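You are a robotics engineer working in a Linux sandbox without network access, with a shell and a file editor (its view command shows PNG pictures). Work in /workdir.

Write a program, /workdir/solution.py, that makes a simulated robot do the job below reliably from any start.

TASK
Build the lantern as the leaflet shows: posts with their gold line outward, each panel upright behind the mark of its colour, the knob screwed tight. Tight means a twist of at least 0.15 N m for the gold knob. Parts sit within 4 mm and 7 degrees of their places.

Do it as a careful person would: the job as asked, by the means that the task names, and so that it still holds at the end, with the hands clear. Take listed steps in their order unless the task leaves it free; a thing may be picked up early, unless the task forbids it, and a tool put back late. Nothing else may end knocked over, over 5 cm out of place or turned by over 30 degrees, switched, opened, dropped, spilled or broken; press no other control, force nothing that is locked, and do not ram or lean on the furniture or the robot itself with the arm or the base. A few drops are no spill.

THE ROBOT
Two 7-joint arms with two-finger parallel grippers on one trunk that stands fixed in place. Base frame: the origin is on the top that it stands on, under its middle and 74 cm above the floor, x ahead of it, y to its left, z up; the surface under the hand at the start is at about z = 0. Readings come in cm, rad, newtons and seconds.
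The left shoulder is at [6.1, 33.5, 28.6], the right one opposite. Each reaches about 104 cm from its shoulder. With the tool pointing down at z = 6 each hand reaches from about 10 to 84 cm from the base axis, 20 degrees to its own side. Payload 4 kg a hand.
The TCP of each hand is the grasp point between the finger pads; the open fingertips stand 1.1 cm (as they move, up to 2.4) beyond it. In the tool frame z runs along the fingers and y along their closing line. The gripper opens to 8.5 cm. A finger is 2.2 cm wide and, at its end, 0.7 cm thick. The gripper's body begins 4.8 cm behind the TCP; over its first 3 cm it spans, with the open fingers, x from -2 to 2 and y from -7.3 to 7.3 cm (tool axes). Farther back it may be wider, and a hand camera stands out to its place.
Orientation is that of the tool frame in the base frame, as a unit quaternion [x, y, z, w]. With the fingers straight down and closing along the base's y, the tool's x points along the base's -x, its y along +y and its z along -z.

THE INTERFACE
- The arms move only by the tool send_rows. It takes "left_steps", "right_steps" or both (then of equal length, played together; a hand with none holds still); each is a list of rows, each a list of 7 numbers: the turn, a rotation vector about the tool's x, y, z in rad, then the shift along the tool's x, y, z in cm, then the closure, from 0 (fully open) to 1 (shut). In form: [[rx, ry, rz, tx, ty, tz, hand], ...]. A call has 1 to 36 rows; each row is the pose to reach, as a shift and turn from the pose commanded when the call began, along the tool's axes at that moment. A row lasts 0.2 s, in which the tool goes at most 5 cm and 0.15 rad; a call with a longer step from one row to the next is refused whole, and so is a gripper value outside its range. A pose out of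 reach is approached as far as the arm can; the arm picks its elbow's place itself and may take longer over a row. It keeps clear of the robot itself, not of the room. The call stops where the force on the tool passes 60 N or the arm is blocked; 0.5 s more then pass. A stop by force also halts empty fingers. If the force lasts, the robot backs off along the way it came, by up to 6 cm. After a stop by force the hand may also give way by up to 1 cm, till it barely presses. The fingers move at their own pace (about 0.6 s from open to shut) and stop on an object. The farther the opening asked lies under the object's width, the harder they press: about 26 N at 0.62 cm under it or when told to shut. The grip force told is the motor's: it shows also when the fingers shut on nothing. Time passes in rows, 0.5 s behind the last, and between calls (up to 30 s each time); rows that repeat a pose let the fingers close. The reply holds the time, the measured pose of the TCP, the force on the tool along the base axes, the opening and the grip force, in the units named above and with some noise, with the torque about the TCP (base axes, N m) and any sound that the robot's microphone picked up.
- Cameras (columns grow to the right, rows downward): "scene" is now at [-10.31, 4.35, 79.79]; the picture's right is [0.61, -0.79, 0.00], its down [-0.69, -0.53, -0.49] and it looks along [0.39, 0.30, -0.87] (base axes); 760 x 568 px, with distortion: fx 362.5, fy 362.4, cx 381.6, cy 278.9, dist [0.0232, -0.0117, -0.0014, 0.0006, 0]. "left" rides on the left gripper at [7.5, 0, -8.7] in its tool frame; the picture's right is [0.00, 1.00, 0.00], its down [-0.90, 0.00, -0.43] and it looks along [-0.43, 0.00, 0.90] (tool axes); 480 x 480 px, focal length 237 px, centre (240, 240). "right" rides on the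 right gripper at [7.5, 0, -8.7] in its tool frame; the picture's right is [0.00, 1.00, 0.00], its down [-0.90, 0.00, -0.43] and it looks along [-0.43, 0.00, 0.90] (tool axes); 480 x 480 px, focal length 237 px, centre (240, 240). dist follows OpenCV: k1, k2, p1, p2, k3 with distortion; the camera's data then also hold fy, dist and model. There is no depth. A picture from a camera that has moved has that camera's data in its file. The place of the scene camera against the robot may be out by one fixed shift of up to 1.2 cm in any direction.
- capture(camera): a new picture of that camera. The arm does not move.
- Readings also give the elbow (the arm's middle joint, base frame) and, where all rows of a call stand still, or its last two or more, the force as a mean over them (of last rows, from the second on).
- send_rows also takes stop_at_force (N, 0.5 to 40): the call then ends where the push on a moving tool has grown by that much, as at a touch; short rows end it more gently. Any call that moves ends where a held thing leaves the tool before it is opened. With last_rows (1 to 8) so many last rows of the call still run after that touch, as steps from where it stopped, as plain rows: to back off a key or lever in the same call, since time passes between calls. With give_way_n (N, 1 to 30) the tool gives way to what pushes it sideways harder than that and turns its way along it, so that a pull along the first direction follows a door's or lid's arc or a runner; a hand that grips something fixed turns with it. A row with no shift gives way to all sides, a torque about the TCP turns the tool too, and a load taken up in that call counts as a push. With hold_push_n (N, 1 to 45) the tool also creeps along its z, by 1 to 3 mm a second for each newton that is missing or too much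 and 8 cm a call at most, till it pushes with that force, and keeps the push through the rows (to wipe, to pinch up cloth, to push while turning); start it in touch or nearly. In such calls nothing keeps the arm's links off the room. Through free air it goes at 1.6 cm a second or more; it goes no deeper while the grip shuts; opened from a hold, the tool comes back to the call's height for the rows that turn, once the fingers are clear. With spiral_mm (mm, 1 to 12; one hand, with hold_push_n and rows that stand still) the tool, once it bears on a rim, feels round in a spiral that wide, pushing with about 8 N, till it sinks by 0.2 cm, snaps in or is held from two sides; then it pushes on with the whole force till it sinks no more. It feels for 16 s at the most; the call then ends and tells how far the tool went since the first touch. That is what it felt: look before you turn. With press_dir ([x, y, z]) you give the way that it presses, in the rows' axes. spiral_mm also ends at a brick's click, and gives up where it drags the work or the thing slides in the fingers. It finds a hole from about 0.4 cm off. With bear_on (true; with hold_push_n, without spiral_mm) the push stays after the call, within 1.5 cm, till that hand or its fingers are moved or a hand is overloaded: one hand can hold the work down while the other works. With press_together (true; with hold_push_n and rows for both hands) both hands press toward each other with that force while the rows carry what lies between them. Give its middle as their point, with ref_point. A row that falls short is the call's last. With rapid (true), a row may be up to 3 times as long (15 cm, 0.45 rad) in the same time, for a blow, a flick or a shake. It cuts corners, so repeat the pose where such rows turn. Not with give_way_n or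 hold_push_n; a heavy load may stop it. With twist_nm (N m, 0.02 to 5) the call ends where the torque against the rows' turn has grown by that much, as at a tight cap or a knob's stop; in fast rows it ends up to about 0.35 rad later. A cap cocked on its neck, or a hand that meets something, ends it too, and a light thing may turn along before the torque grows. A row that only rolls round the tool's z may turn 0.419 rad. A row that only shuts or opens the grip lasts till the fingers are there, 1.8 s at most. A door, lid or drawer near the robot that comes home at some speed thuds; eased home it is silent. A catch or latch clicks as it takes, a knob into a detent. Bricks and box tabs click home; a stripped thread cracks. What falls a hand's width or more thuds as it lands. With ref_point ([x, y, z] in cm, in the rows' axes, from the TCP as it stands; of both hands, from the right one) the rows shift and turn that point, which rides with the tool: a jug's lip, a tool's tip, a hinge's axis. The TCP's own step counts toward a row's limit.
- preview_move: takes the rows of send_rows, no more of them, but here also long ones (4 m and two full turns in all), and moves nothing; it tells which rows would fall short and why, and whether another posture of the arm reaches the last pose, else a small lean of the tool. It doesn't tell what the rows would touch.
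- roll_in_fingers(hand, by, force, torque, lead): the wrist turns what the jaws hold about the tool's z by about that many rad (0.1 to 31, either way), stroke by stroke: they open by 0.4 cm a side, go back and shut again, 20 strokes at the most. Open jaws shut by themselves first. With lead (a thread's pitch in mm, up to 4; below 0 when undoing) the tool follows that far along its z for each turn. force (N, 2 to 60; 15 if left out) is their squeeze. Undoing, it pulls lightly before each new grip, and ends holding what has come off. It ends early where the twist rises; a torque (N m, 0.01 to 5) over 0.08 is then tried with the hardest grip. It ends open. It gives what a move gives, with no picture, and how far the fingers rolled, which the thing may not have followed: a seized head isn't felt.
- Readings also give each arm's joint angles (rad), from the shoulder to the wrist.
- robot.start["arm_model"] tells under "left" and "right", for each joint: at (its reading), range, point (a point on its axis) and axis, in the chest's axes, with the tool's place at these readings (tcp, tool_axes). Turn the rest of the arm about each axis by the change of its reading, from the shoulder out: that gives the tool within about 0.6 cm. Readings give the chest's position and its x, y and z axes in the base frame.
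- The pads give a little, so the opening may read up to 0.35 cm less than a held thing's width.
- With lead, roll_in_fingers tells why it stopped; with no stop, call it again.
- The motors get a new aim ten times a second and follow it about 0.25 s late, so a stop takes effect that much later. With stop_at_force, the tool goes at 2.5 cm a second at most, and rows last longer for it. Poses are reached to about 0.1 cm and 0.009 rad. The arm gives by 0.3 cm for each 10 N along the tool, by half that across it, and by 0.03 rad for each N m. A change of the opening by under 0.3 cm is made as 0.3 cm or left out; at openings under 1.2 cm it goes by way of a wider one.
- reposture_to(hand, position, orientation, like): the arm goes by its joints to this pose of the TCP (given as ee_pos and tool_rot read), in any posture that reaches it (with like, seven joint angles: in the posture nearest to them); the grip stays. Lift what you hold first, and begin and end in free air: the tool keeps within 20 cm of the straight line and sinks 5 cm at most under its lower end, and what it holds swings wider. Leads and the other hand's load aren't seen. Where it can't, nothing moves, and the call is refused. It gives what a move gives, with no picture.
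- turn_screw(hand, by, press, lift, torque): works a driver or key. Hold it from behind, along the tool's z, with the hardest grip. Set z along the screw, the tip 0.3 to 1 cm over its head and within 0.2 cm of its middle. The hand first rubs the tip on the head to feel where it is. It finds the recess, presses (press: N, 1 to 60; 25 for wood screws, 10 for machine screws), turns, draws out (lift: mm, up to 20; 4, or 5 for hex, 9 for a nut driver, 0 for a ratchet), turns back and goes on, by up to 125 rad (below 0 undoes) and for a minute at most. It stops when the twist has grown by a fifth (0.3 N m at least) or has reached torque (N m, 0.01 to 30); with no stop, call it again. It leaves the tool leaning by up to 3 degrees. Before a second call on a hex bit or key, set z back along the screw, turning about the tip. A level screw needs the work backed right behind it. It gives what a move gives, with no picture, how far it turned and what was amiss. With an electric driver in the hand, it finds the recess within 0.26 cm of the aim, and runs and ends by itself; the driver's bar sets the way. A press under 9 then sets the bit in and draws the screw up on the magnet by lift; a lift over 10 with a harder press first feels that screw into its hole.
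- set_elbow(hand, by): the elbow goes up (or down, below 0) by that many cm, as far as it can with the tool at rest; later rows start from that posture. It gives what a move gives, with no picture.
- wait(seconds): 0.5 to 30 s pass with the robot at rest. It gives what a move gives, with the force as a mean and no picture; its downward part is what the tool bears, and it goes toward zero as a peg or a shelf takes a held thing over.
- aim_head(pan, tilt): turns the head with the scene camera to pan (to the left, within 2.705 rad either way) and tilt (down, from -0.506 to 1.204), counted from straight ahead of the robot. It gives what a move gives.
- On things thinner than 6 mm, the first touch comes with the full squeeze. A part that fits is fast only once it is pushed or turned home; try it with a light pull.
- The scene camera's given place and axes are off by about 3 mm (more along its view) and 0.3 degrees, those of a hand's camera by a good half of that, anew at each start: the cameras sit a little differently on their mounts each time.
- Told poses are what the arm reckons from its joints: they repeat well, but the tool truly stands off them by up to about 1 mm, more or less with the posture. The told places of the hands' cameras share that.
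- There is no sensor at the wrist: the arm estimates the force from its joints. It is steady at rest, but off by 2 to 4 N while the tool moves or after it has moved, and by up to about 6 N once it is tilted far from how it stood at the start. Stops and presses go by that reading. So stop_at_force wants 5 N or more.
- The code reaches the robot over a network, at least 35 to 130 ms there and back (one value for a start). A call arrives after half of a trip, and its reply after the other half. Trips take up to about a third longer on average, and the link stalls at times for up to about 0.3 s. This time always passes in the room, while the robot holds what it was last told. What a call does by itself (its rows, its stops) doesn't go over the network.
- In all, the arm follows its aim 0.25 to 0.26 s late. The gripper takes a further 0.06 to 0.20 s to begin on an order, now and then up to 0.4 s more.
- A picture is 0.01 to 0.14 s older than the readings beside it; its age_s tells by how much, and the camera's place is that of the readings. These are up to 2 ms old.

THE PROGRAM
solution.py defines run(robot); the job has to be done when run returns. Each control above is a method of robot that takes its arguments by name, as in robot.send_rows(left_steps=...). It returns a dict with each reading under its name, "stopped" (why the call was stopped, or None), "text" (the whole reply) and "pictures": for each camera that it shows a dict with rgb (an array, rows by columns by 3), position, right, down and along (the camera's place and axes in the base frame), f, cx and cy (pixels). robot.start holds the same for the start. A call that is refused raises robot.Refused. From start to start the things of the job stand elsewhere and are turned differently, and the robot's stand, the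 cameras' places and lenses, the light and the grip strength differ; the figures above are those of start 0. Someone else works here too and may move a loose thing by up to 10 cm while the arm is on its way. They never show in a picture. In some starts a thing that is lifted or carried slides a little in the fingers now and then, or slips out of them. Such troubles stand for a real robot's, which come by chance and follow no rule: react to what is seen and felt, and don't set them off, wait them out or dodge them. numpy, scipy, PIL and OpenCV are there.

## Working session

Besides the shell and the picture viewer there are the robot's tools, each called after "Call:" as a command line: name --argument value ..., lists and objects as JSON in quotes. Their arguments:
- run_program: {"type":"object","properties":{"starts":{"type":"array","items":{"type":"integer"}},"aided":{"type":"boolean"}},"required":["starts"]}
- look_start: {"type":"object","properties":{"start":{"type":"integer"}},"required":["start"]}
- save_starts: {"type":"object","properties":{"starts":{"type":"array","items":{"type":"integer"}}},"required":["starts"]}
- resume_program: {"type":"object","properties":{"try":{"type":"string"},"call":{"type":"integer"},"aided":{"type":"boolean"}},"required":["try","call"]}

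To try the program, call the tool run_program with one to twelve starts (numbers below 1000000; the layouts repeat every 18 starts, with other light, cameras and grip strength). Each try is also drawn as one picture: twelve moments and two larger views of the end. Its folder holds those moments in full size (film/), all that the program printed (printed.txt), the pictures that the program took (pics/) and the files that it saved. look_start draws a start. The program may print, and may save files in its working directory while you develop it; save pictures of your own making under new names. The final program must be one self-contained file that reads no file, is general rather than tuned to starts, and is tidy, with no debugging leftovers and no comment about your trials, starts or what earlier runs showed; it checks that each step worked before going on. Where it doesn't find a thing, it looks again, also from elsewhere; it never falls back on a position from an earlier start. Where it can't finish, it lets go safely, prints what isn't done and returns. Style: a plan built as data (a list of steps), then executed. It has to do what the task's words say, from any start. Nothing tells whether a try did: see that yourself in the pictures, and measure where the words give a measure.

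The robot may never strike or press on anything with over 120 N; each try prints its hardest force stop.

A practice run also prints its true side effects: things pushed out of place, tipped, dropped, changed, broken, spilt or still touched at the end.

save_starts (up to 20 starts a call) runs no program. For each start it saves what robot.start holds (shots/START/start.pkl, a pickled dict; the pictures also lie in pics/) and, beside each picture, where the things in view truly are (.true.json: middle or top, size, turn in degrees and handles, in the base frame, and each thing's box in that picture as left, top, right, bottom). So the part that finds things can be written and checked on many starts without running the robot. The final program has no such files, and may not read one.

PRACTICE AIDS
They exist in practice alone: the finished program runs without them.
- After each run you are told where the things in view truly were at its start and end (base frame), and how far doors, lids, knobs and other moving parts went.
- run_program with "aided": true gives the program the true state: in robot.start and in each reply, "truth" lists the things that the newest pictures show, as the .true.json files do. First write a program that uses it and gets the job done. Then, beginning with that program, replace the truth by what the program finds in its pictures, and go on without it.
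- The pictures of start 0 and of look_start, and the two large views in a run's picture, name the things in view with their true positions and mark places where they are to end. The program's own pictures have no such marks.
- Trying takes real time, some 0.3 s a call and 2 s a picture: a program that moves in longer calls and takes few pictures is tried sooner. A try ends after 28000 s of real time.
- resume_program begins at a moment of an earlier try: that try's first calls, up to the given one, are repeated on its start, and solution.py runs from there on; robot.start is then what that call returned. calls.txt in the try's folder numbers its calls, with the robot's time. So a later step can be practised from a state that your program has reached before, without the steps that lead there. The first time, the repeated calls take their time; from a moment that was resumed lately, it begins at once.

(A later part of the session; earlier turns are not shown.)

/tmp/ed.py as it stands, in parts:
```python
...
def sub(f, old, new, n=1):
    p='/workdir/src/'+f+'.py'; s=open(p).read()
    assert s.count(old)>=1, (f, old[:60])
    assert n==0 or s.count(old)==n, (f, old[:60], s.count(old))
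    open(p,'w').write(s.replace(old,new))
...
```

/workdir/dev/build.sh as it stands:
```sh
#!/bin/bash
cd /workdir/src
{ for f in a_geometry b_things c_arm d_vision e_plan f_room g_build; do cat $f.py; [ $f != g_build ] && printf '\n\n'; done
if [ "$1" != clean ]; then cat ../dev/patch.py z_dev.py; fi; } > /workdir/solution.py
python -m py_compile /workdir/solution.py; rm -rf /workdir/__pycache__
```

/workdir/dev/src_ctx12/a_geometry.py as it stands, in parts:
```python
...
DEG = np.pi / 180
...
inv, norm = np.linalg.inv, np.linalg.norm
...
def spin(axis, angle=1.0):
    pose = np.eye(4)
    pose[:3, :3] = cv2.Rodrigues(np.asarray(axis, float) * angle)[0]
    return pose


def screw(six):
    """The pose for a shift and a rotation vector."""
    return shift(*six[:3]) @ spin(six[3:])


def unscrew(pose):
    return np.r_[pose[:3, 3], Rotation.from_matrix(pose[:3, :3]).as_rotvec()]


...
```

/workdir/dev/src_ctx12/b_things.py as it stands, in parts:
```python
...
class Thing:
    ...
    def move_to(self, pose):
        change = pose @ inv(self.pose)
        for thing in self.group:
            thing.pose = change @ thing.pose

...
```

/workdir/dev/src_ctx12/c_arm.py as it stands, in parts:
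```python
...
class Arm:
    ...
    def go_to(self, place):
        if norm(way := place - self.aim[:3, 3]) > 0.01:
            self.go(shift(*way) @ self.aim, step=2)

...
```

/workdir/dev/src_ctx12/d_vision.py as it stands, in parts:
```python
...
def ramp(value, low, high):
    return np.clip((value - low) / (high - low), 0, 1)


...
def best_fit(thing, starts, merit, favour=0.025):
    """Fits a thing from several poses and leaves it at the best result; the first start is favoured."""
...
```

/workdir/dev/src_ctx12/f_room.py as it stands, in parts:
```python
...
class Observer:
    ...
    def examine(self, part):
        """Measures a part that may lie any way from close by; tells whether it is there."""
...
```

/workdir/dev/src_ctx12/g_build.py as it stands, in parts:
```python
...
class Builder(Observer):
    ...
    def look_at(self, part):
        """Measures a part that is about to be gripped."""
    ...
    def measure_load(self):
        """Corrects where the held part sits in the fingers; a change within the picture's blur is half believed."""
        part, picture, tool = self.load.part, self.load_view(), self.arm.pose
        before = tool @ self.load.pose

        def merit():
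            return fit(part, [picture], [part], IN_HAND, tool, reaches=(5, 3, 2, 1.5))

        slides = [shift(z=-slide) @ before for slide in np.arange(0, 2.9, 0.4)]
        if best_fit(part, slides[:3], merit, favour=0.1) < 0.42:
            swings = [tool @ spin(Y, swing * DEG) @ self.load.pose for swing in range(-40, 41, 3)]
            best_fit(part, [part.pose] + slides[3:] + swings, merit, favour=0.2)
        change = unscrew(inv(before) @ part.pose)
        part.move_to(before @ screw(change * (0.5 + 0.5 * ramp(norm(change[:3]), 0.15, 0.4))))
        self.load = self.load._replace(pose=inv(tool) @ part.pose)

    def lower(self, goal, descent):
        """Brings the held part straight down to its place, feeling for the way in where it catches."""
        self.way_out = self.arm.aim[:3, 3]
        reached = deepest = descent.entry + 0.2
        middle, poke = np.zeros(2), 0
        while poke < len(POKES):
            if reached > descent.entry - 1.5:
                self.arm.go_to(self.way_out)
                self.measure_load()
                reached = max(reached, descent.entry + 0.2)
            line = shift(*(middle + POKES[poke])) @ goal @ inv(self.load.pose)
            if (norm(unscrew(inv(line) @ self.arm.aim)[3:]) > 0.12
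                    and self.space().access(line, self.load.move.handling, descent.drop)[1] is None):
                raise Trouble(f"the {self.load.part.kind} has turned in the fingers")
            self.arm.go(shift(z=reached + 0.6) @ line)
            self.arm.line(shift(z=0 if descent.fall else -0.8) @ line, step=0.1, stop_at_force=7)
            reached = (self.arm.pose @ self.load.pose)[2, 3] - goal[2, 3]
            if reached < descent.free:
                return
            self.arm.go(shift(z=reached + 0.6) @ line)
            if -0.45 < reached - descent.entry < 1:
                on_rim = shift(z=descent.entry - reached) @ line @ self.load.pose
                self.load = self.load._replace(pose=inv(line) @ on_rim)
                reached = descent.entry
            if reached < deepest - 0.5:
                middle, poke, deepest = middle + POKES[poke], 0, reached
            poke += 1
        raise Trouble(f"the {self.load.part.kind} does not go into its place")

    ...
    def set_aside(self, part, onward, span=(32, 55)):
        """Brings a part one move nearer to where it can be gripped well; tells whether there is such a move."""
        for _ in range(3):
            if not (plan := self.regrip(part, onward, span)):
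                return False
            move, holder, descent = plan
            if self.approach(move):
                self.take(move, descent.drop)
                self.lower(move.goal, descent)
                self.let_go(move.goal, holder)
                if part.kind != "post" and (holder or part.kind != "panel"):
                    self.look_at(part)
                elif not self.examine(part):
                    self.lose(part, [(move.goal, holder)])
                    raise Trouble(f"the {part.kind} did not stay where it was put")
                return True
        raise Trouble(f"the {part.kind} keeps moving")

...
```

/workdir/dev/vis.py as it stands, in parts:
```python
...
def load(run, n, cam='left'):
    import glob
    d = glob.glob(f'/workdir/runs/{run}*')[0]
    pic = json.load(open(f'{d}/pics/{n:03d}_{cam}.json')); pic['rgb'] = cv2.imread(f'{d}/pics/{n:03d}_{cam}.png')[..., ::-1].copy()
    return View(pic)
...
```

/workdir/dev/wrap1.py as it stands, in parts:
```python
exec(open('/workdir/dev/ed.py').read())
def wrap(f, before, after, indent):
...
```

View /workdir/dev/m1.png

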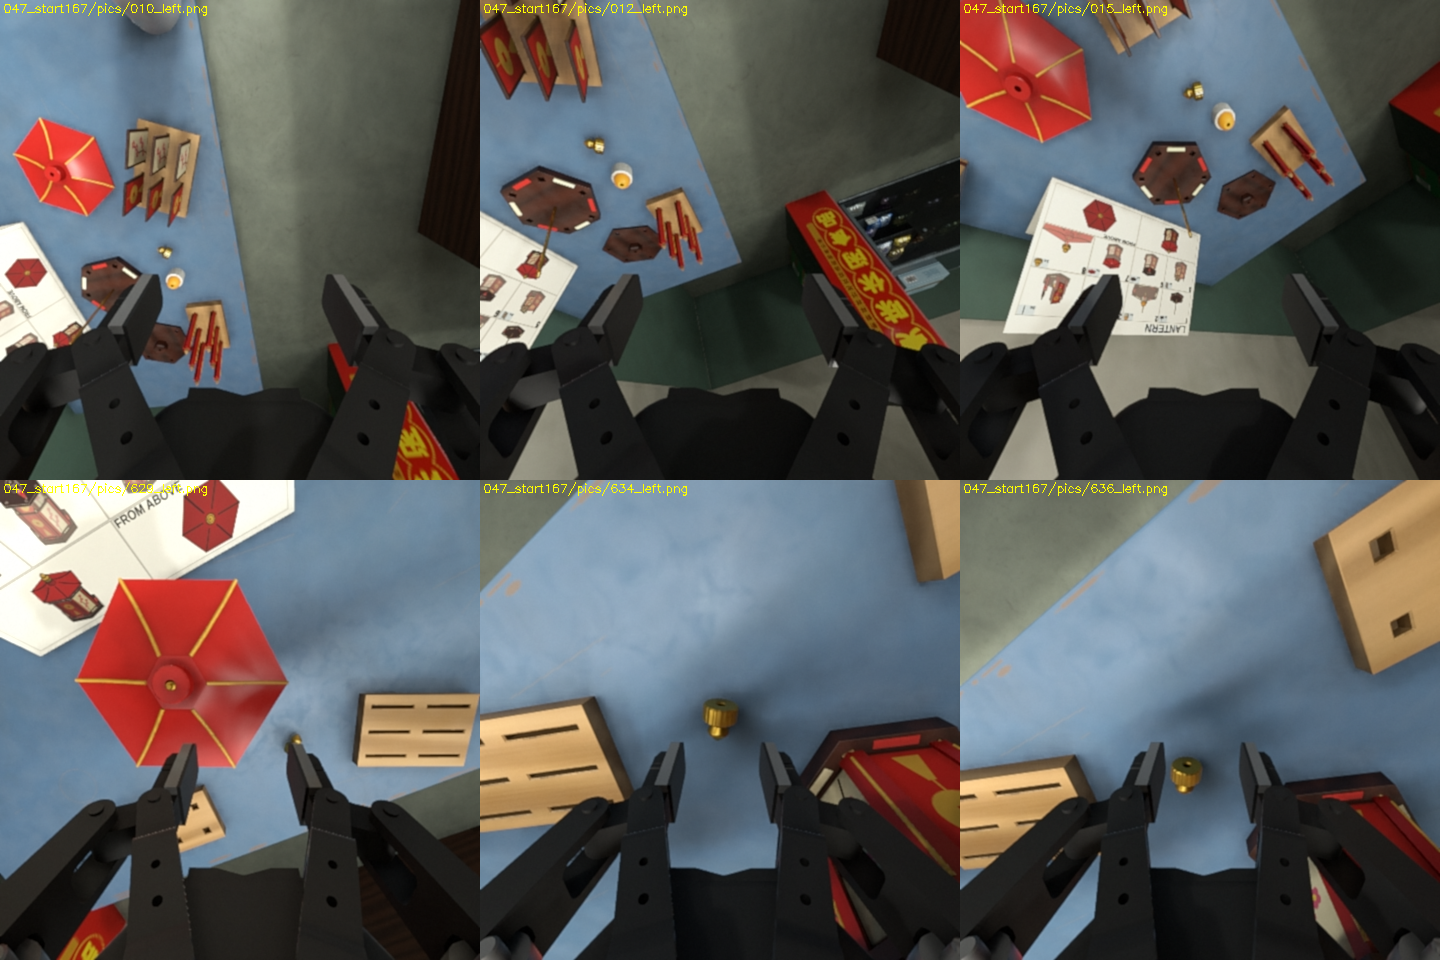

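```bash
cd /workdir; cat > /tmp/e.py <<'EOF'
exec(open('/workdir/dev/ed.py').read())
sub('g_build', '''            swings = [tool @ spin(Y, swing * DEG) @ self.load.pose for swing in range(-40, 41, 3)]
            best_fit(part, [part.pose] + slides[3:] + swings, merit, favour=0.2)
        change = unscrew(inv(before) @ part.pose)
        part.move_to(before @ screw(change * (0.5 + 0.5 * ramp(norm(change[:3]), 0.15, 0.4))))
''', '''            swings = [tool @ spin(Y, swing * DEG) @ self.load.pose for swing in range(-40, 41, 3)]
            twists = [before @ spin(Z, twist * DEG) for twist in (-14, -7, 7, 14)]
            best_fit(part, [part.pose] + slides[3:] + swings + twists, merit, favour=0.2)
        change = unscrew(inv(before) @ part.pose)
        size = max(norm(change[:3]), 6 * abs(change[5]))
        part.move_to(before @ screw(change * (0.5 + 0.5 * ramp(size, 0.15, 0.4))))
''')
sub('g_build', '''            if reached > descent.entry - 1.5:
                self.arm.go_to(self.way_out)
''', '''            if reached > descent.entry - 1.5 or poke % 6 == 5:
                self.arm.go_to(self.way_out)
''')
sub('g_build', '''                if part.kind != "post" and (holder or part.kind != "panel"):
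                    self.look_at(part)
                elif not self.examine(part):
''', '''                if part.kind not in ("post", "panel"):
                    self.look_at(part)
                elif (part.kind == "post" or not holder) and not self.examine(part):
''')
EOF
python /tmp/e.py; diff -r dev/src_ctx12 src; cat src/e_plan.py
```

```text
diff -r dev/src_ctx12/g_build.py src/g_build.py
106c106,107
<             best_fit(part, [part.pose] + slides[3:] + swings, merit, favour=0.2)
---
>             twists = [before @ spin(Z, twist * DEG) for twist in (-14, -7, 7, 14)]
>             best_fit(part, [part.pose] + slides[3:] + swings + twists, merit, favour=0.2)
108c109,110
<         part.move_to(before @ screw(change * (0.5 + 0.5 * ramp(norm(change[:3]), 0.15, 0.4))))
---
>         size = max(norm(change[:3]), 6 * abs(change[5]))
>         part.move_to(before @ screw(change * (0.5 + 0.5 * ramp(size, 0.15, 0.4))))
117c119
<             if reached > descent.entry - 1.5:
---
>             if reached > descent.entry - 1.5 or poke % 6 == 5:
250c252
<                 if part.kind != "post" and (holder or part.kind != "panel"):
---
>                 if part.kind not in ("post", "panel"):
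252c254
<                 elif not self.examine(part):
---
>                 elif (part.kind == "post" or not holder) and not self.examine(part):
# ---------------------------------------------------------------- planning grips and paths

Handling = namedtuple("Handling", "width opening rise yaws leans spots rolls lying", defaults=[(0,), False])
Grasp = namedtuple("Grasp", "pose cost")
Move = namedtuple("Move", "cost part goal handling grasp pick_angles place_angles")


def post_spots(*heights):
    return tuple((-0.1, height, depth) for depth in (0.65, 0.3, 0.05) for height in heights)


def panel_spots(depth, *heights):
    return tuple((0, height, depth) for height in heights)


# Per kind: its width in the fingers, their opening beforehand, how high it is lifted straight up, the ways
# the fingers may close and lean in degrees, and spots (sideways, lowest finger corner, fingertip overhang).
LEANS = (0, 10, -10, 18, -18, 25, -25, 32, -32, 40, -40)
HANDLING = {
    "lamp": Handling(3.85, 5.8, 5.0, range(0, 360, 20), (0, 20, -20, 36, 40, -56, -62), ((0, 0.35, 1.0),)),
    "post": Handling(1.55, 3.0, 15.5, (90, 270), LEANS, ((-0.16, 9.7, 1.0), (-0.16, 10.4, 1.0))),
    "panel": Handling(6.2, 7.2, 12.5, (90, 270), LEANS, ((0, 8.5, 1.0),)),
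    "crown": Handling(3.45, 5.5, 4.0, range(0, 360, 60), (0, 12, -12, 24, -24, -36, -46, -55, -62), ((0, 1.05, 0.8),)),
    "roof": Handling(2.9, 5.0, 4.0, range(0, 360, 30), (0, 12, -12, -24, -36), ((0, 3.42, 0.7),)),
    "knob": Handling(2.75, 4.6, 5.0, range(0, 360, 30), (0,), ((0, 0.4, 0.45),)),
}
# Grips that serve only to put a part somewhere else. For a lying part a spot is that of the pads'
# deepest corner: sideways, along the part's axis, and beyond that axis.
SLANTS, SQUARE = (45, -45, 35, -35, 55, -55, 65, -65), (90, -90, 70, -70, 110, -110, 122, -122, 45, -45, 135, -135)
BITES = (0.8, 0.35, 0.07)
FACE_GRIPS = [Handling(0.4, 1.8, 13.0, (0, 180), (lean, -lean), ((0, along, -1.2),), lying=True)
              for lean, along in zip((0, 25, 45, 62, 90, 118, 135, 160), (9.0, 9.0, 8.6, 7.5, 5.4, 3.3, 2.2, 1.8))]
REGRIPS = {
    "foot": [Handling(0.6, 3.0, 1.5, range(0, 360, 30), (0, -15, 15, -30, 30), ((0, 15.5, 1.0),))],
    "lamp": [Handling(3.85, 5.2, 3.0, range(0, 360, 15), (*LEANS, -48, -56, -62), ((0, 1.3, 1.0),)),
             Handling(3.1, 4.1, 3.0, range(0, 360, 5), (0, *range(-16, -32, -2)),
                      tuple(product([0], [3.1], (2.0, 2.6, 1.4))), (0, 5, -5, 10, -10, 16, -16))],
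    "post": [Handling(2.2, 3.4, 6.0, range(0, 360, 10), SLANTS, post_spots(9.0, 7.0, 11.0, 5.0), lying=True)],
    "panel": [Handling(6.2, 7.2, 12.5, (90, 270), (*SLANTS, *LEANS), ((0, 8.5, 1.0),)),
              *(Handling(6.2, 7.2, 6.0, (90, 270), SLANTS, panel_spots(depth, 8.5, 6.5), lying=True)
                for depth in BITES),
              *FACE_GRIPS[:4]],
    "crown": [HANDLING["crown"]],
    "roof": [HANDLING["roof"]],
    "knob": [Handling(2.75, 4.6, 4.0, range(0, 360, 18), (20, -20, 45, -45), ((0, 0.22, 0.45),))],
}
# Grips that serve only to lay a fallen part down in a better way.
FLAT_GRIPS = {
    "lamp": [Handling(3.85, 5.2, 4.0, range(0, 360, 15), SQUARE, ((0, 1.4, 1.0),), lying=True),
             Handling(4.8, 5.9, 4.0, range(0, 360, 9), (0,), ((0, 1.7, 0.7),), (90, -90))],
    "post": [Handling(2.2, 3.4, 6.0, range(0, 360, 10), SQUARE, post_spots(6.8, 9.6, 4.0, 11.4, 2.3), lying=True)],
    "panel": [*(Handling(6.2, 7.2, 6.0, (90, 270), SQUARE, panel_spots(depth, 5.4, 7.5, 3.3, 9.3, 1.5), lying=True)
                for depth in BITES), *FACE_GRIPS[4:]],
    "knob": [Handling(2.75, 4.2, 4.0, range(0, 360, 9), SQUARE, ((0, 0.8, 0.9), (0, 0.8, 0.5)), lying=True),
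             Handling(3.3, 4.4, 4.0, range(0, 360, 9), (0,), ((0, 1.25, 0.4),), (90, -90))],
}
# For pushing with shut fingers, yaws count from the way of the push, and a spot is given in shares of the part's size.
PUSHING = Handling(0, 0, 0, (0, 90, 180, 270, 30, 60, 120, 150, 210, 240, 300, 330), (0, 20, -20, 35, -35, 50, -50),
                   tuple(product((0, 0.2, -0.2, 0.38, -0.38), (0, 0.55, 0.85), [0])))
BACK_OFF = 7.0
NEEDED = np.array([0.12] * 2 + [0.3] * 6 + [0.4, 0.6, 0.6, 0.6, 0.8, 0.8])


@lru_cache(None)
def grasps(handling):
    """The tool's poses on a part, in the part's own frame."""
    found = []
    for yaw, lean, roll, spot in product(handling.yaws, handling.leans, handling.rolls, handling.spots):
        (side, along, depth), slant, tip = spot, lean * DEG, fingertip(handling.width)
        if handling.lying:
            pose = (shift(side, 0, along) @ spin(Z, yaw * DEG) @ shift(depth * np.sign(lean)) @ pointing_down(0, slant)
                    @ shift(1.1 * np.sign(lean * (90 - abs(lean))), 0, -tip))
        else:
            pose = (shift(side, 0, along + depth * np.cos(slant) + 1.1 * abs(np.sin(slant)))
                    @ pointing_down(yaw * DEG, slant) @ spin(X, roll * DEG) @ shift(z=depth - tip))
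        cost = ((abs(lean) - handling.leans[0]) / 25) ** 2 + abs(roll) / 5 + 0.4 * handling.spots.index(spot)
        found.append(Grasp(pose, cost))
    return found


class Space:
    """The room that the things and the robot's own parts leave for the arm."""

    def __init__(self, chain, fixed, things):
        self.chain = chain
        self.points = np.concatenate([fixed] + [moved(thing.pose, thing.shape.skin) for thing in things])
        self.tall = self.points[self.points[:, 2] > 10][::3]

    def gaps(self, pose, solid, extra=np.zeros((0, 3))):
        """The room round each piece of a solid, up to 4 cm."""
        near = self.points[norm(self.points - moved(pose, solid.middle), axis=1) < solid.radius + 4]
        local = moved(inv(pose), np.r_[near, extra])
        local = local[((local > solid.low - 4) & (local < solid.high + 4)).all(1)]
        above_table = np.minimum.reduceat(moved(pose, solid.corners)[:, 2], solid.first_corners)
        return np.minimum(solid.distances(local).min(0, initial=4), above_table)

    def room(self, angles, width, load=None):
        """The least room round the hand, and round the forearm and the load."""
        pose, joints, _ = self.chain.forward(angles)
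        upper_arm = tube(joints[1], joints[3], 5.5)
        forearm = np.linspace(joints[3], joints[5], 7)[1:]
        tall = self.tall[norm(self.tall - forearm[3], axis=1) < 25]
        rest = min(norm(tall[:, None] - forearm, axis=2).min(initial=10), forearm[:, 2].min()) - 5
        if load:
            rest = min(rest, self.gaps(pose @ load.pose, load.part.shape.solid, upper_arm).min())
        return self.gaps(pose, hand(width), upper_arm).min(), rest

    def strain(self, angles):
        """How awkward a posture is: near the joints' ends, twisted, or with a straight wrist."""
        spare = np.minimum(angles - self.chain.low, self.chain.high - angles)
        return (3 * (ramp(spare, 0.45, 0.1) ** 2).sum() + 3 * ramp(abs(angles[5]), 0.45, 0.1)
                + abs(angles[2]) + ramp(abs(angles[4]), 1.2, 2.5))

    def follow(self, stops):
        """Cost and best posture at the first of some (pose, opening) stops, for going on to all the others."""
        options = []
        for swivel in (0, 0.4, -0.4, 0.8, -0.8, 1.2, -1.2):
            for first in self.chain.postures(stops[0][0], swivel):
                postures = [self.chain.reach(pose, first) for pose, _ in stops]
                if all(angles is not None for angles in postures):
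                    options.append((max(map(self.strain, postures)) + abs(np.array(postures) - first).max(), postures))
            if options and min(cost for cost, _ in options) < abs(swivel) + 0.6:
                break
        crowding = 0
        for pose, width in stops if options else ():
            ratio = self.gaps(pose, hand(width)) / NEEDED
            if ratio.min() < 1:
                return np.inf, None
            crowding = max(crowding, 2 * (ramp(ratio, 3, 1) ** 2).sum())
        for cost, postures in sorted(options, key=lambda option: option[0]):
            rooms = [self.room(self.chain.exact(stops[i][0], postures[i]), stops[i][1]) for i in (0, -1)]
            if (np.array(rooms) > (0.05, 1)).all():
                return cost + crowding, postures[0]
        return np.inf, None

    def access(self, pose, handling, rise):
        """Cost and posture for coming to a pose with open fingers and for lifting the part from there."""
        if pose[2, 2] > -0.3 or abs(pose[2, 1]) > 0.52:
            return np.inf, None
        return self.follow([(pose @ shift(z=-back), handling.opening) for back in (0, 2.5, BACK_OFF)]
                           + [(shift(z=up) @ pose, handling.width) for up in (0, rise / 3, rise)])

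    def route(self, start, goal, width, load):
        """Postures that lead clear of everything from one posture to another, by a short and low way."""
        def room(angles):
            return min(self.room(angles, width, load))

        def exits(angles, swings):
            pose = self.chain.forward(angles)[0]
            out = pose[:2, 3] - self.chain.base
            ways = [shift(*(out * (radius / norm(out) - 1)), up)
                    for up, radius in product((0, 4, 10, 18, 28), (norm(out), norm(out) / 2 + 22, 40, 29))]
            found = [q for q in (self.chain.reach(way @ pose, angles) for way in ways[1:]) if q is not None]
            return [q for q in (q + np.eye(7)[0] * swing for q, swing in product(found, swings)) if room(q) > 1.5]

        ends = [(self.chain.forward(angles)[0][:3, 3], room(angles)) for angles in (start, goal)]

        @lru_cache(None)
        def clear(a, b, margin):
            count = int(abs(np.subtract(a, b)) @ (60, 60, 30, 45, 25, 30, 10) / 2.5) + 2
            for angles in np.random.default_rng(0).permutation(np.linspace(a, b, count)):
                place = self.chain.forward(angles)[0][:3, 3]
                near_ends = [min(0.7 * gap, gap - 0.1) + 0.1 * norm(place - end) for end, gap in ends]
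                if room(angles) < min(margin, *near_ends):
                    return False
            return True

        def wander(margin):
            """A winding way, from two trees of postures that grow at random till they meet."""
            rng, trees = np.random.default_rng(0), ([[tuple(start)]], [[tuple(goal)]])
            for k in range(1500):
                aim = start + (goal - start) * rng.random() + rng.normal(size=7) * 0.6
                aim = np.clip(aim, self.chain.low + 0.1, self.chain.high - 0.1)
                paths = []
                for tree, reach in ((trees[k % 2], 0.4), (trees[1 - k % 2], 1.5)):
                    path = tree[norm([path[-1] for path in tree] - aim, axis=1).argmin()]
                    aim = path[-1] + (aim - path[-1]) * min(1, reach / norm(aim - path[-1]))
                    if not clear(path[-1], tuple(aim), margin):
                        break
                    paths.append(path + [tuple(aim)])
                    tree.append(paths[-1])
                if len(paths) == 2 and np.allclose(paths[0][-1], aim):
                    return paths[0][1:] + paths[1][1:-1]
            return []

        for swings, margin in (((), 3), ((0,), 3), ((0, 0.25, -0.25), 1.8), (None, 1.8)):
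            stops = wander(margin) if swings is None else exits(start, swings) + exits(goal, swings)
            nodes = np.array([start, goal, *stops])
            lengths = norm(nodes[:, None, :4] - nodes[:, :4], axis=2) + 0.15
            while (before := dijkstra(lengths, indices=0, return_predecessors=True)[1])[1] >= 0:
                path = [1]
                while path[0]:
                    path.insert(0, before[path[0]])
                legs = zip(path, path[1:])
                blocked = next(((i, j) for i, j in legs if not clear(tuple(nodes[i]), tuple(nodes[j]), margin)), None)
                if not blocked:
                    return list(nodes[path[1:]])
                lengths[blocked] = 0
        raise NoWay("there is no clear way for the arm")


def choose_moves(parts, places, handling, drop, space_without, variety):
    """A move for each part such that all get one of the places, the easiest first.

    Each place is a list of equally good poses; the part comes down to it from drop above.
    A variety above 0 shuffles the liking for the grips, so that a new try differs from the last.
    """
    spaces, goals, known = [space_without(part) for part in parts], np.array(places), {}

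    def access(index, pose, rise):
        key = index, rise, (pose.round(2) + 0.0).tobytes()
        if key not in known:
            known[key] = spaces[index].access(pose, handling, rise)
        return known[key]

    options = [grasp for grasp in grasps(handling)
               if len(parts) > 1 or access(0, parts[0].pose @ grasp.pose, handling.rise)[1] is not None]
    likings = [grasp.cost for grasp in options] + variety * np.random.default_rng(variety).random(len(options))
    base = likings + np.array([norm(goals[..., :2, 3] - part.place[:2], axis=-1) / 15 for part in parts])[..., None]
    picks, puts = np.zeros((len(parts), len(options))), np.zeros((*goals.shape[:2], len(options)))
    moves, settled = [], not options
    while not settled:
        total = (picks[:, None, None] + puts + base).reshape(len(parts), len(places), -1)
        moves, settled = [], True
        for i, j in zip(*linear_sum_assignment(np.minimum(total.min(2), 1e3))):
            if np.isinf(total[i, j].min()):
                continue
            variant, k = divmod(total[i, j].argmin(), len(options))
            picks[i, k], pick = access(i, parts[i].pose @ options[k].pose, handling.rise)
            if pick is not None:
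                puts[j, variant, k], place = access(0, goals[j, variant] @ options[k].pose, drop)
            cost = picks[i, k] + puts[j, variant, k] + base[i, j, variant, k]
            if cost < total[i, j].min() + 0.5:
                moves.append(Move(cost, parts[i], goals[j, variant], handling, options[k].pose, pick, place))
            else:
                settled = False
    return sorted(moves, key=lambda move: move.cost)


def pushes(part, way, space_with, space_without):
    """Moves in which the shut fingers come down behind a part and push it along a way."""
    skin, pads, ahead = moved(part.pose, part.shape.skin), Solid(hand(0).pieces[:2]), way / norm(way)
    backs, breadth = np.arange(0, part.shape.solid.radius + 4, 0.2), np.ptp(skin @ np.cross(Z, ahead))
    for (side, share, _), yaw, lean in product(PUSHING.spots, PUSHING.yaws, PUSHING.leans):
        height = max(0.15, share * skin[:, 2].max()) + 1.1 * abs(np.sin(lean * DEG))
        tip = shift(*part.middle[:2], height) @ spin(Z, np.arctan2(way[1], way[0])) @ shift(y=side * breadth)
        pose = tip @ pointing_down(yaw * DEG, lean * DEG) @ shift(z=-fingertip(0))
        swept = moved(inv(pose), (skin + backs[:, None, None] * ahead).reshape(-1, 3))
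        gaps = pads.distances(swept).reshape(len(backs), -1).min(1)
        if gaps.min() < 0:
            start = shift(*-ahead * (backs[gaps < 0.35].max() + 0.2)) @ pose
            cost, angles = space_with.follow([(start @ shift(z=-back), 0) for back in (0, 2.5, BACK_OFF)])
            along = [shift(*step) @ start for step in np.linspace(0, way, int(norm(way)))]
            stops = [(stop, 0) for stop in along + [along[-1] @ shift(z=-BACK_OFF)]]
            if angles is not None and space_without.follow(stops)[1] is not None:
                yield Move(cost, part, shift(*way) @ part.pose, PUSHING, inv(part.pose) @ start, angles, None)
```

```bash
cd /workdir; cat > /tmp/e.py <<'EOF'
exec(open('/workdir/dev/ed.py').read())
sub('g_build', ''' or poke % 6 == 5:''', ''':''')
EOF
python /tmp/e.py; cat src/d_vision.py | sed -n 1,325p
```

```text
# ---------------------------------------------------------------- pictures

COLOURS = ["table", "any", "red", "brown", "tan", "white", "gold", "cream", "mark"]


def ramp(value, low, high):
    return np.clip((value - low) / (high - low), 0, 1)


def colour_maps(rgb, free):
    """How much each pixel speaks for (+) or against (-) each colour, judged against the blue table."""
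    logs = np.log(rgb + 4)
    blue = free & (logs[..., 2] - logs[..., 0] > 0.2) & (logs[..., 2] - logs[..., 1] > 0.07) & (rgb[..., 2] > 45)
    if blue.sum() > 3000:
        logs = logs - np.median(logs[blue], axis=0) + np.log([104, 128, 154])
    warm, cool, light = logs[..., 0] - logs[..., 1], logs[..., 2] - logs[..., 1], logs[..., 1] - np.log(128)
    table = ramp(cool - warm, 0.14, 0.26) * ramp(cool, 0.03, 0.1)
    red = ramp(warm, 0.4, 0.65) * ramp(light + warm, -0.55, -0.3)
    brown = ramp(warm, -0.02, 0.08) * ramp(light + warm, 0.2, -0.1) * ramp(cool, -0.4, -0.25) * (1 - red)
    yellow = ramp(warm, 0.0, 0.08) * ramp(warm, 0.65, 0.45)
    tan = yellow * ramp(cool, -0.1, -0.2) * ramp(cool, -0.85, -0.65) * ramp(light, -0.9, -0.5)
    gold = yellow * ramp(cool, -0.35, -0.6)
    white = ramp(abs(warm), 0.18, 0.1) * ramp(abs(cool + 0.05), 0.25, 0.15) * ramp(light, -0.1, 0.15)
    cream = ramp(abs(warm - 0.22), 0.28, 0.2) * ramp(abs(cool + 0.12), 0.17, 0.1) * ramp(light, -0.9, -0.3)
    glare = ramp(rgb.min(2), 215, 240)
    mark = np.maximum(red, ramp(light, 0.1, 0.3) * (1 - table))
    against = [1 - table, red, brown, tan, white, gold, np.max([cream, white, glare], axis=0), mark]
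    return np.stack([1.3 * table - 0.3] + [colour - table for colour in against], -1).astype(np.float32)


@lru_cache(None)
def hand_mask(width, eye, focal, size):
    """Which pixels of the hand camera the hand itself leaves free."""
    eye = np.reshape(eye, (4, 4))
    u, v = np.meshgrid(*[(np.arange(0, size, 4) + 2 - size / 2) / focal] * 2)
    far = moved(eye, 40 * np.c_[u.ravel(), v.ravel(), np.ones(u.size)])
    hidden = Solid(hand(width).pieces[:-3]).hides(far, eye[:3, 3], slack=-0.15).reshape(u.shape)
    return cv2.resize(hidden.astype(np.float32), (size, size)) == 0


class Picture:
    """A picture of the hand camera; mount is the shared correction to the camera's told pose."""

    def __init__(self, data, tool, width, mount):
        self.told = shift(*data["position"])
        self.told[:3, :3] = Rotation.from_matrix(np.array([data["right"], data["down"], data["along"]]).T).as_matrix()
        self.mount, self.focal = mount, data["f"]
        self.centre = np.array([data["cx"], data["cy"]]) - 0.5
        self.size = len(data["rgb"])
        self.rgb = cv2.GaussianBlur(np.asarray(data["rgb"], np.float32), (0, 0), 0.7)
        self.eye = inv(tool) @ self.told
        self.free = hand_mask(width, tuple(self.eye.round(2).ravel()), self.focal, self.size)
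        self.maps = colour_maps(self.rgb, self.free)

    def imagined(self, tool):
        """The same camera with the tool elsewhere, to tell what would be in view."""
        other = copy(self)
        other.told = tool @ self.eye
        return other

    @property
    def pose(self):
        return self.told @ screw(self.mount)

    def pixels(self, points):
        local = moved(inv(self.pose), points)
        return local[..., :2] / np.maximum(local[..., 2:], 0.01) * self.focal + self.centre

    def cells(self, points, free):
        """The nearest row and column for each point, and whether the picture shows that place."""
        u, v = np.moveaxis(np.clip(self.pixels(points) + 0.5, 0, self.size - 1).astype(int), -1, 0)
        return v, u, (np.minimum(u, v) > 2) & (np.maximum(u, v) < self.size - 3) & free[v, u]

    def sample(self, pixels):
        flat = pixels.reshape(len(pixels), -1, 2).astype(np.float32)
        colours = cv2.remap(self.rgb, flat, None, cv2.INTER_LINEAR, borderMode=cv2.BORDER_REPLICATE)
        return colours.reshape(*pixels.shape[:-1], 3)

    def shows(self, points, things):
        """Which points are in view and hidden by none of the things."""
        shown = self.cells(points, self.free)[2]
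        for thing in things:
            back, solid = inv(thing.pose), thing.shape.solid
            local, eye = moved(back, points), moved(back, self.pose[:3, 3])
            rays = local - eye
            near = shown & (norm(np.cross(rays, solid.middle - eye), axis=1) < solid.radius * norm(rays, axis=1))
            if near.any():
                shown[near] = ~solid.hides(local[near], eye)
        return shown

    def without(self, things, margin=0, above=0):
        """The free pixels that show none of the things, their pieces that end below some height left out."""
        free = self.free.astype(np.uint8)
        for thing in things:
            for piece in thing.shape.solid.pieces:
                points = moved(thing.pose, piece.corners)
                points = points[moved(inv(self.pose), points)[:, 2] > 1]
                if len(points) > 2 and points[:, 2].max() > above:
                    cv2.fillConvexPoly(free, cv2.convexHull(self.pixels(points).round().astype(np.int32)), 0)
        return cv2.erode(free, np.ones((2 * margin + 1,) * 2)) > 0

    def explained(self, things):
        """How well each pixel has the colour of a thing that is known to be there."""
        return np.max([self.maps[..., colour_codes(thing)[0]].clip(0) * ~self.without([thing])
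                       for thing in things], axis=0)


# ---------------------------------------------------------------- finding things by colour

def colour_codes(thing):
    return np.array([COLOURS.index(thing.colour or colour) for colour in thing.shape.colours])


def probes_of(thing, rest, members):
    """Points to look at on a thing in a resting pose, and on the table round it, with their colours."""
    parts = [(rest @ inv(thing.pose) @ member.pose, member.shape) for member in members]
    points = np.concatenate([moved(pose, shape.probes) for pose, shape in parts])
    normals = np.concatenate([shape.normals @ pose[:3, :3].T for pose, shape in parts])
    colours = np.concatenate([colour_codes(member) for member in members])
    outline = moved(rest, thing.shape.solid.corners)[:, :2]
    outline = outline[ConvexHull(outline).vertices]
    for a, b in zip(outline, np.roll(outline, -1, 0)):
        out = np.r_[b[1] - a[1], a[0] - b[0], 0] / norm(b - a)
        rim = np.c_[np.linspace(a, b, int(norm(b - a)) + 3)[1:-1], np.zeros(int(norm(b - a)) + 1)] + 0.7 * out
        points, normals = np.r_[points, rim], np.r_[normals, [out + 0.3 * Z] * len(rim)]
        colours = np.r_[colours, [0] * len(rim)]
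    keep = normals[:, 2] > -0.5
    for pose, shape in parts[1:]:
        keep &= (colours == 0) | ~shape.solid.hides(moved(inv(pose), points + 0.6 * normals), moved(inv(pose), 200 * Z))
    keep = np.flatnonzero(keep)
    keep = np.random.default_rng(0).permutation(keep)
    rank = np.array([(colours[keep[:i]] == colours[k]).sum() for i, k in enumerate(keep)])
    keep = keep[np.argsort(rank, kind="stable")][:min(200, (rank < 80).sum())]
    return points[keep], normals[keep], colours[keep]


def colour_score(places, probes, pictures, masks):
    """How well the colours agree, up to 1, for each (x, y, yaw); a colour that is all but missing weighs heavily."""
    points, normals, colours = probes
    cos, sin = np.cos(places[:, 2:]), np.sin(places[:, 2:])

    def turned(v):
        return np.stack([cos * v[:, 0] - sin * v[:, 1], sin * v[:, 0] + cos * v[:, 1], 0 * cos + v[:, 2]], -1)

    points, normals = turned(points) + places[:, None] * (1, 1, 0), turned(normals)
    total, count = 0, 0
    for picture, mask in zip(pictures, masks):
        v, u, seen = picture.cells(points, mask)
        seen &= np.einsum("ijk,ijk->ij", normals, picture.pose[:3, 3] - points) > 0
        total, count = total + picture.maps[v, u, colours] * seen, count + seen
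    kinds = np.unique(colours)[:, None] == colours
    each = (total @ kinds.T) / (count @ kinds.T + 0.15 * kinds.sum(1))
    return each.mean(1) + 2 * np.minimum(each[:, 1:].min(1) - 0.3, 0) / len(kinds)


def agreement(things, pictures, around):
    """How well the colours agree with some things where they are believed to be."""
    scores = []
    for thing, picture in product(things, pictures):
        points, normals = moved(thing.pose, thing.shape.probes), thing.shape.normals @ thing.pose[:3, :3].T
        shown = ((picture.pose[:3, 3] - points) * normals).sum(1) > 0
        shown[shown] = picture.shows((points + 0.5 * normals)[shown], around)
        v, u, _ = picture.cells(points[shown], picture.free)
        scores += list(picture.maps[v, u, colour_codes(thing)[shown]])
    return np.mean(scores or [0])


def leaders(places, scores, each, count):
    """The best places, but only a few from each part of the table."""
    places = places[np.argsort(-scores)][:20 * count]
    cells = np.unique(places[:, :2] // 5, axis=0, return_inverse=True)[1].ravel()
    order = np.argsort(cells, kind="stable")
    rank = np.arange(len(order)) - np.searchsorted(cells[order], cells[order])
    return places[np.sort(order[rank < each])][:count]


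def search(thing, pictures, known, middle, radius):
    """Likely places for a thing within a radius by its colours: (score, pose) pairs, the best first."""
    masks = [picture.without(known) for picture in pictures]
    taken = cKDTree(np.concatenate([[(1e3, 1e3)]] + [moved(t.pose, t.shape.skin)[:, :2] for t in known]))
    pitch = np.clip(thing.shape.solid.radius / 6, 0.7, 2.5)
    axis = np.arange(-radius, radius + pitch, pitch)
    grid = np.array([xy for xy in product(axis, axis) if np.hypot(*xy) <= radius]) + middle[:2]
    spots = [picture.cells(np.c_[grid, np.full(len(grid), 1.0)], mask) for picture, mask in zip(pictures, masks)]
    filled = sum(picture.maps[v, u, 1] * seen for picture, (v, u, seen) in zip(pictures, spots)) > 0
    grid = grid[filled & (taken.query(grid)[0] > 1.0)]
    rng, found = np.random.default_rng(0), []
    for rest in thing.shape.rests if len(grid) else ():
        probes = probes_of(thing, rest, thing.group)
        repeat = thing.shape.repeat if tilt(rest) < 0.1 else 2 * np.pi
        yaws = np.arange(0, repeat + 1e-6, 0.2 if pitch > 1 else 0.5) + heading(thing.pose) - repeat / 2
        places = np.array([(*xy, yaw) for xy in grid for yaw in yaws
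                           if thing.kind != "leaflet" or xy @ (np.cos(yaw), np.sin(yaw)) < 0])
        for count, each, keep in ((15, 40, 4000), (60, 8, 400), (None, 2, 24)):
            few = [array[:count] for array in probes]
            scores = np.concatenate([colour_score(chunk, few, pictures, masks)
                                     for chunk in np.array_split(places, len(places) // 10000 + 1)])
            places = leaders(places, scores, each, keep)
        for spread in (0.6, 0.5, 0.4, 0.25, 0.15, 0.1):
            trials = places + rng.normal(size=(16, *places.shape)) * spread * (pitch, pitch, 0.25 * (repeat > 0))
            trials[0] = places
            scores = colour_score(trials.reshape(-1, 3), probes, pictures, masks).reshape(16, -1)
            places = trials[scores.argmax(0), np.arange(len(places))]
        found += [(score, shift(*place[:2]) @ spin(Z, place[2]) @ rest) for score, place in zip(scores.max(0), places)]
    return sorted(found, key=lambda pair: -pair[0])


def search_fallen(thing, pictures, known, middle, radius):
    """Likely poses for a thing that may lie or lean any way within a radius: (score, pose) pairs, the best first."""
    rng, solid = np.random.default_rng(0), thing.shape.solid
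    few = rng.permutation(len(thing.shape.probes))[:120]
    probes, colours = thing.shape.probes[few] - solid.middle, colour_codes(thing)[few]
    main = np.bincount(colours).argmax()
    masks = [(picture.without(known, margin=2, above=3), picture.explained(known) + 0.25) for picture in pictures]

    def evidence(points, codes, normals=None):
        total, count = 0, 0
        for picture, (mask, doubt) in zip(pictures, masks):
            v, u, seen = picture.cells(points, mask)
            sight = points - picture.pose[:3, 3]
            facing = 1 if normals is None else abs(np.einsum("ijk,ijk->ij", normals, sight)) / norm(sight, axis=2)
            total, count = total + (picture.maps[v, u, codes] - doubt[v, u]) * seen * facing, count + seen
        return total / (count + 3) - (points[..., 2] < -0.2)

    def scores(places, count):
        axes = Rotation.from_rotvec(places[:, 3:]).as_matrix().transpose(0, 2, 1)
        points = probes[:count] @ axes + places[:, None, :3]
        return evidence(points, colours[:count], thing.shape.normals[few[:count]] @ axes).mean(1)

    axis = np.arange(-radius, radius, 0.9)
    grid = np.stack(np.meshgrid(axis + middle[0], axis + middle[1], np.arange(0.5, 16, 0.9)), -1).reshape(-1, 3)
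    places = np.repeat(leaders(grid, evidence(grid, main), 100, 500), 120, axis=0)
    places = np.c_[places, Rotation.random(len(places), random_state=0).as_rotvec()]
    for count, keep, spread in ((12, 600, 1.2), (25, 400, 1.0), (40, 200, 0.8), (40, 100, 0.6), (60, 60, 0.5),
                                (60, 40, 0.4), (120, 30, 0.3), (120, 30, 0.2), (120, 30, 0.1)):
        places = leaders(places, scores(places, count), keep // 3, keep)
        for _ in range(2):
            trials = places + rng.normal(size=(12, *places.shape)) * spread * np.repeat((1, 1.5 / solid.radius), 3)
            trials[0] = places
            places = trials[scores(trials.reshape(-1, 6), count).reshape(12, -1).argmax(0), np.arange(len(places))]
    found = [(score, screw(place) @ shift(*-solid.middle)) for score, place in zip(scores(places, None), places)]
    return sorted(found, key=lambda pair: -pair[0])


# ---------------------------------------------------------------- fitting things by their edges

def visible_edges(picture, things, around):
    """Points on the outlines and creases that a picture should show, with the edges' directions and bright sides."""
    edges = np.concatenate([thing.shape.edges @ thing.pose[:3, :3].T + np.outer([1, 0, 0, 0, 0], thing.place)
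                            for thing in things])
    point, along, first, second, bright = edges.transpose(1, 0, 2)
    sight = picture.pose[:3, 3] - point
    sight /= norm(sight, axis=1)[:, None]
    facing = np.sort([(first * sight).sum(1), (second * sight).sum(1)], axis=0)
    keep = (facing[1] > 0) & ((facing[0] < 0) | (facing[0] > 0.15) & ((first * second).sum(1) < 0.6) & ~bright.any(1))
    keep &= abs((along * sight).sum(1)) < 0.97
    keep[keep] = picture.shows(point[keep], around)
    return point[keep], along[keep], bright[keep]


def find_edges(picture, things, around, reach):
    """Looks across each visible edge for the step in colour: points, pixel normals, pixels, found."""
    point, along, bright = visible_edges(picture, things, around)
    if not len(point):
        return point, np.zeros((0, 2)), np.zeros((0, 2)), np.zeros(0, bool)
    pixel = picture.pixels(point)
    tangent = picture.pixels(point + 0.01 * along) - pixel
    tangent /= norm(tangent, axis=1)[:, None]
    normal = tangent[:, ::-1] * (-1, 1)
    across = np.arange(-reach - 2, reach + 2.1, 0.25)
    spots = pixel[:, None, None] + normal[:, None, None] * across[:, None, None]
    profile = picture.sample(spots + tangent[:, None, None] * [[-1], [0], [1]]).mean(2)
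    rise, across = profile[:, 4:] - profile[:, :-4], across[2:-2]
    lighter = ((picture.pixels(point + 0.01 * bright) - pixel) * normal).sum(1)
    slope = norm(rise, axis=-1) * (rise.sum(2) * lighter[:, None] >= 0)
    peaks = (slope >= np.roll(slope, 1, 1)) & (slope >= np.roll(slope, -1, 1)) & (abs(across) <= reach)
    best = (np.sqrt(slope) * peaks * np.exp(-(across / reach) ** 2)).argmax(1)
    height = (slope * peaks)[np.arange(len(best)), best]
    weight = np.clip(slope - 0.7 * height[:, None], 0, None) * (abs(across - across[best, None]) < 1.3) + 1e-9
    offset = (weight * across).sum(1) / weight.sum(1)
    return point, normal, pixel + normal * offset[:, None], height > 3


def fit(thing, pictures, around, play, frame=None, reaches=(5, 3, 2, 1.5, 1.5), members=None, mount_play=(0,) * 6):
    """Moves a thing until its edges lie on those in the pictures; gives the share that do, across its worst direction.

    play is how far it is likely to be off along and about the axes of frame, by default its own pose.
    With mount_play the camera's mount is corrected along with it.
    """
    frame, play = thing.pose if frame is None else frame, np.r_[play, mount_play]
    axes, start, change = frame[:3, :3], inv(frame) @ thing.pose, np.zeros(12)
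    for reach in reaches:
        rows, misses = [np.zeros((0, 12))], []
        pivot = frame[:3, 3] + axes @ (change * play)[:3]
        for picture in pictures:
            point, normal, pixel, found = find_edges(picture, members or thing.group, around, reach)
            local = moved(inv(picture.pose), point)
            slope = np.c_[normal, -(normal * local[:, :2]).sum(1) / local[:, 2]] * picture.focal / local[:, 2:]
            push = slope @ picture.pose[:3, :3].T
            rows.append(np.c_[push @ axes, np.cross(point - pivot, push) @ axes, -slope, -np.cross(local, slope)])
            misses += list(np.where(found, ((pixel - picture.pixels(point)) * normal).sum(1), 1e3))
        rows, misses, step = np.concatenate(rows), np.array(misses), np.zeros(12)
        ways, rows = (rows[:, :3] / norm(rows[:, :3], axis=1)[:, None])[:, play[:3] > 0], rows * play
        if (misses < 1e3).sum() < 8:
            return 0.0
        for scale in np.geomspace(reach, max(0.35, reach / 5), 6):
            weight = 1 / (1 + ((misses - rows @ step) / scale) ** 2) ** 2
            step = np.linalg.solve((rows.T * weight) @ rows + np.eye(12), (rows.T * weight) @ misses - change)
        change += step
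        thing.move_to(frame @ screw((change * play)[:6]) @ start)
        pictures[0].mount += (step * play)[6:]
    met, doubt = ways[abs(misses - rows @ step) < 0.8], 4 * np.eye(ways.shape[1])
    worst = eigvalsh(met.T @ met + doubt, ways.T @ ways + doubt)[0]
    return 0.0 if thing.is_buried(around) else min(len(met) / (len(ways) + 8), worst + 0.15)


def best_fit(thing, starts, merit, favour=0.025):
    """Fits a thing from several poses and leaves it at the best result; the first start is favoured."""
    results = []
    for start in starts:
        thing.move_to(start)
        results.append((merit() + favour * (not results), thing.pose))
    best, pose = max(results, key=lambda result: result[0], default=(0, thing.pose))
    thing.move_to(pose)
    return best
```

```bash
cd /workdir; dev/build.sh clean; md5sum solution.py; awk 'length>120' solution.py | wc -l; rm -rf dev/src_ctx13; cp -r src dev/src_ctx13; df -h /workdir | tail -1
```

```text
a56925f3d879e49cd977d067159bc62a  solution.py
0
/dev/vda        252G   15G   67G  19% /
```

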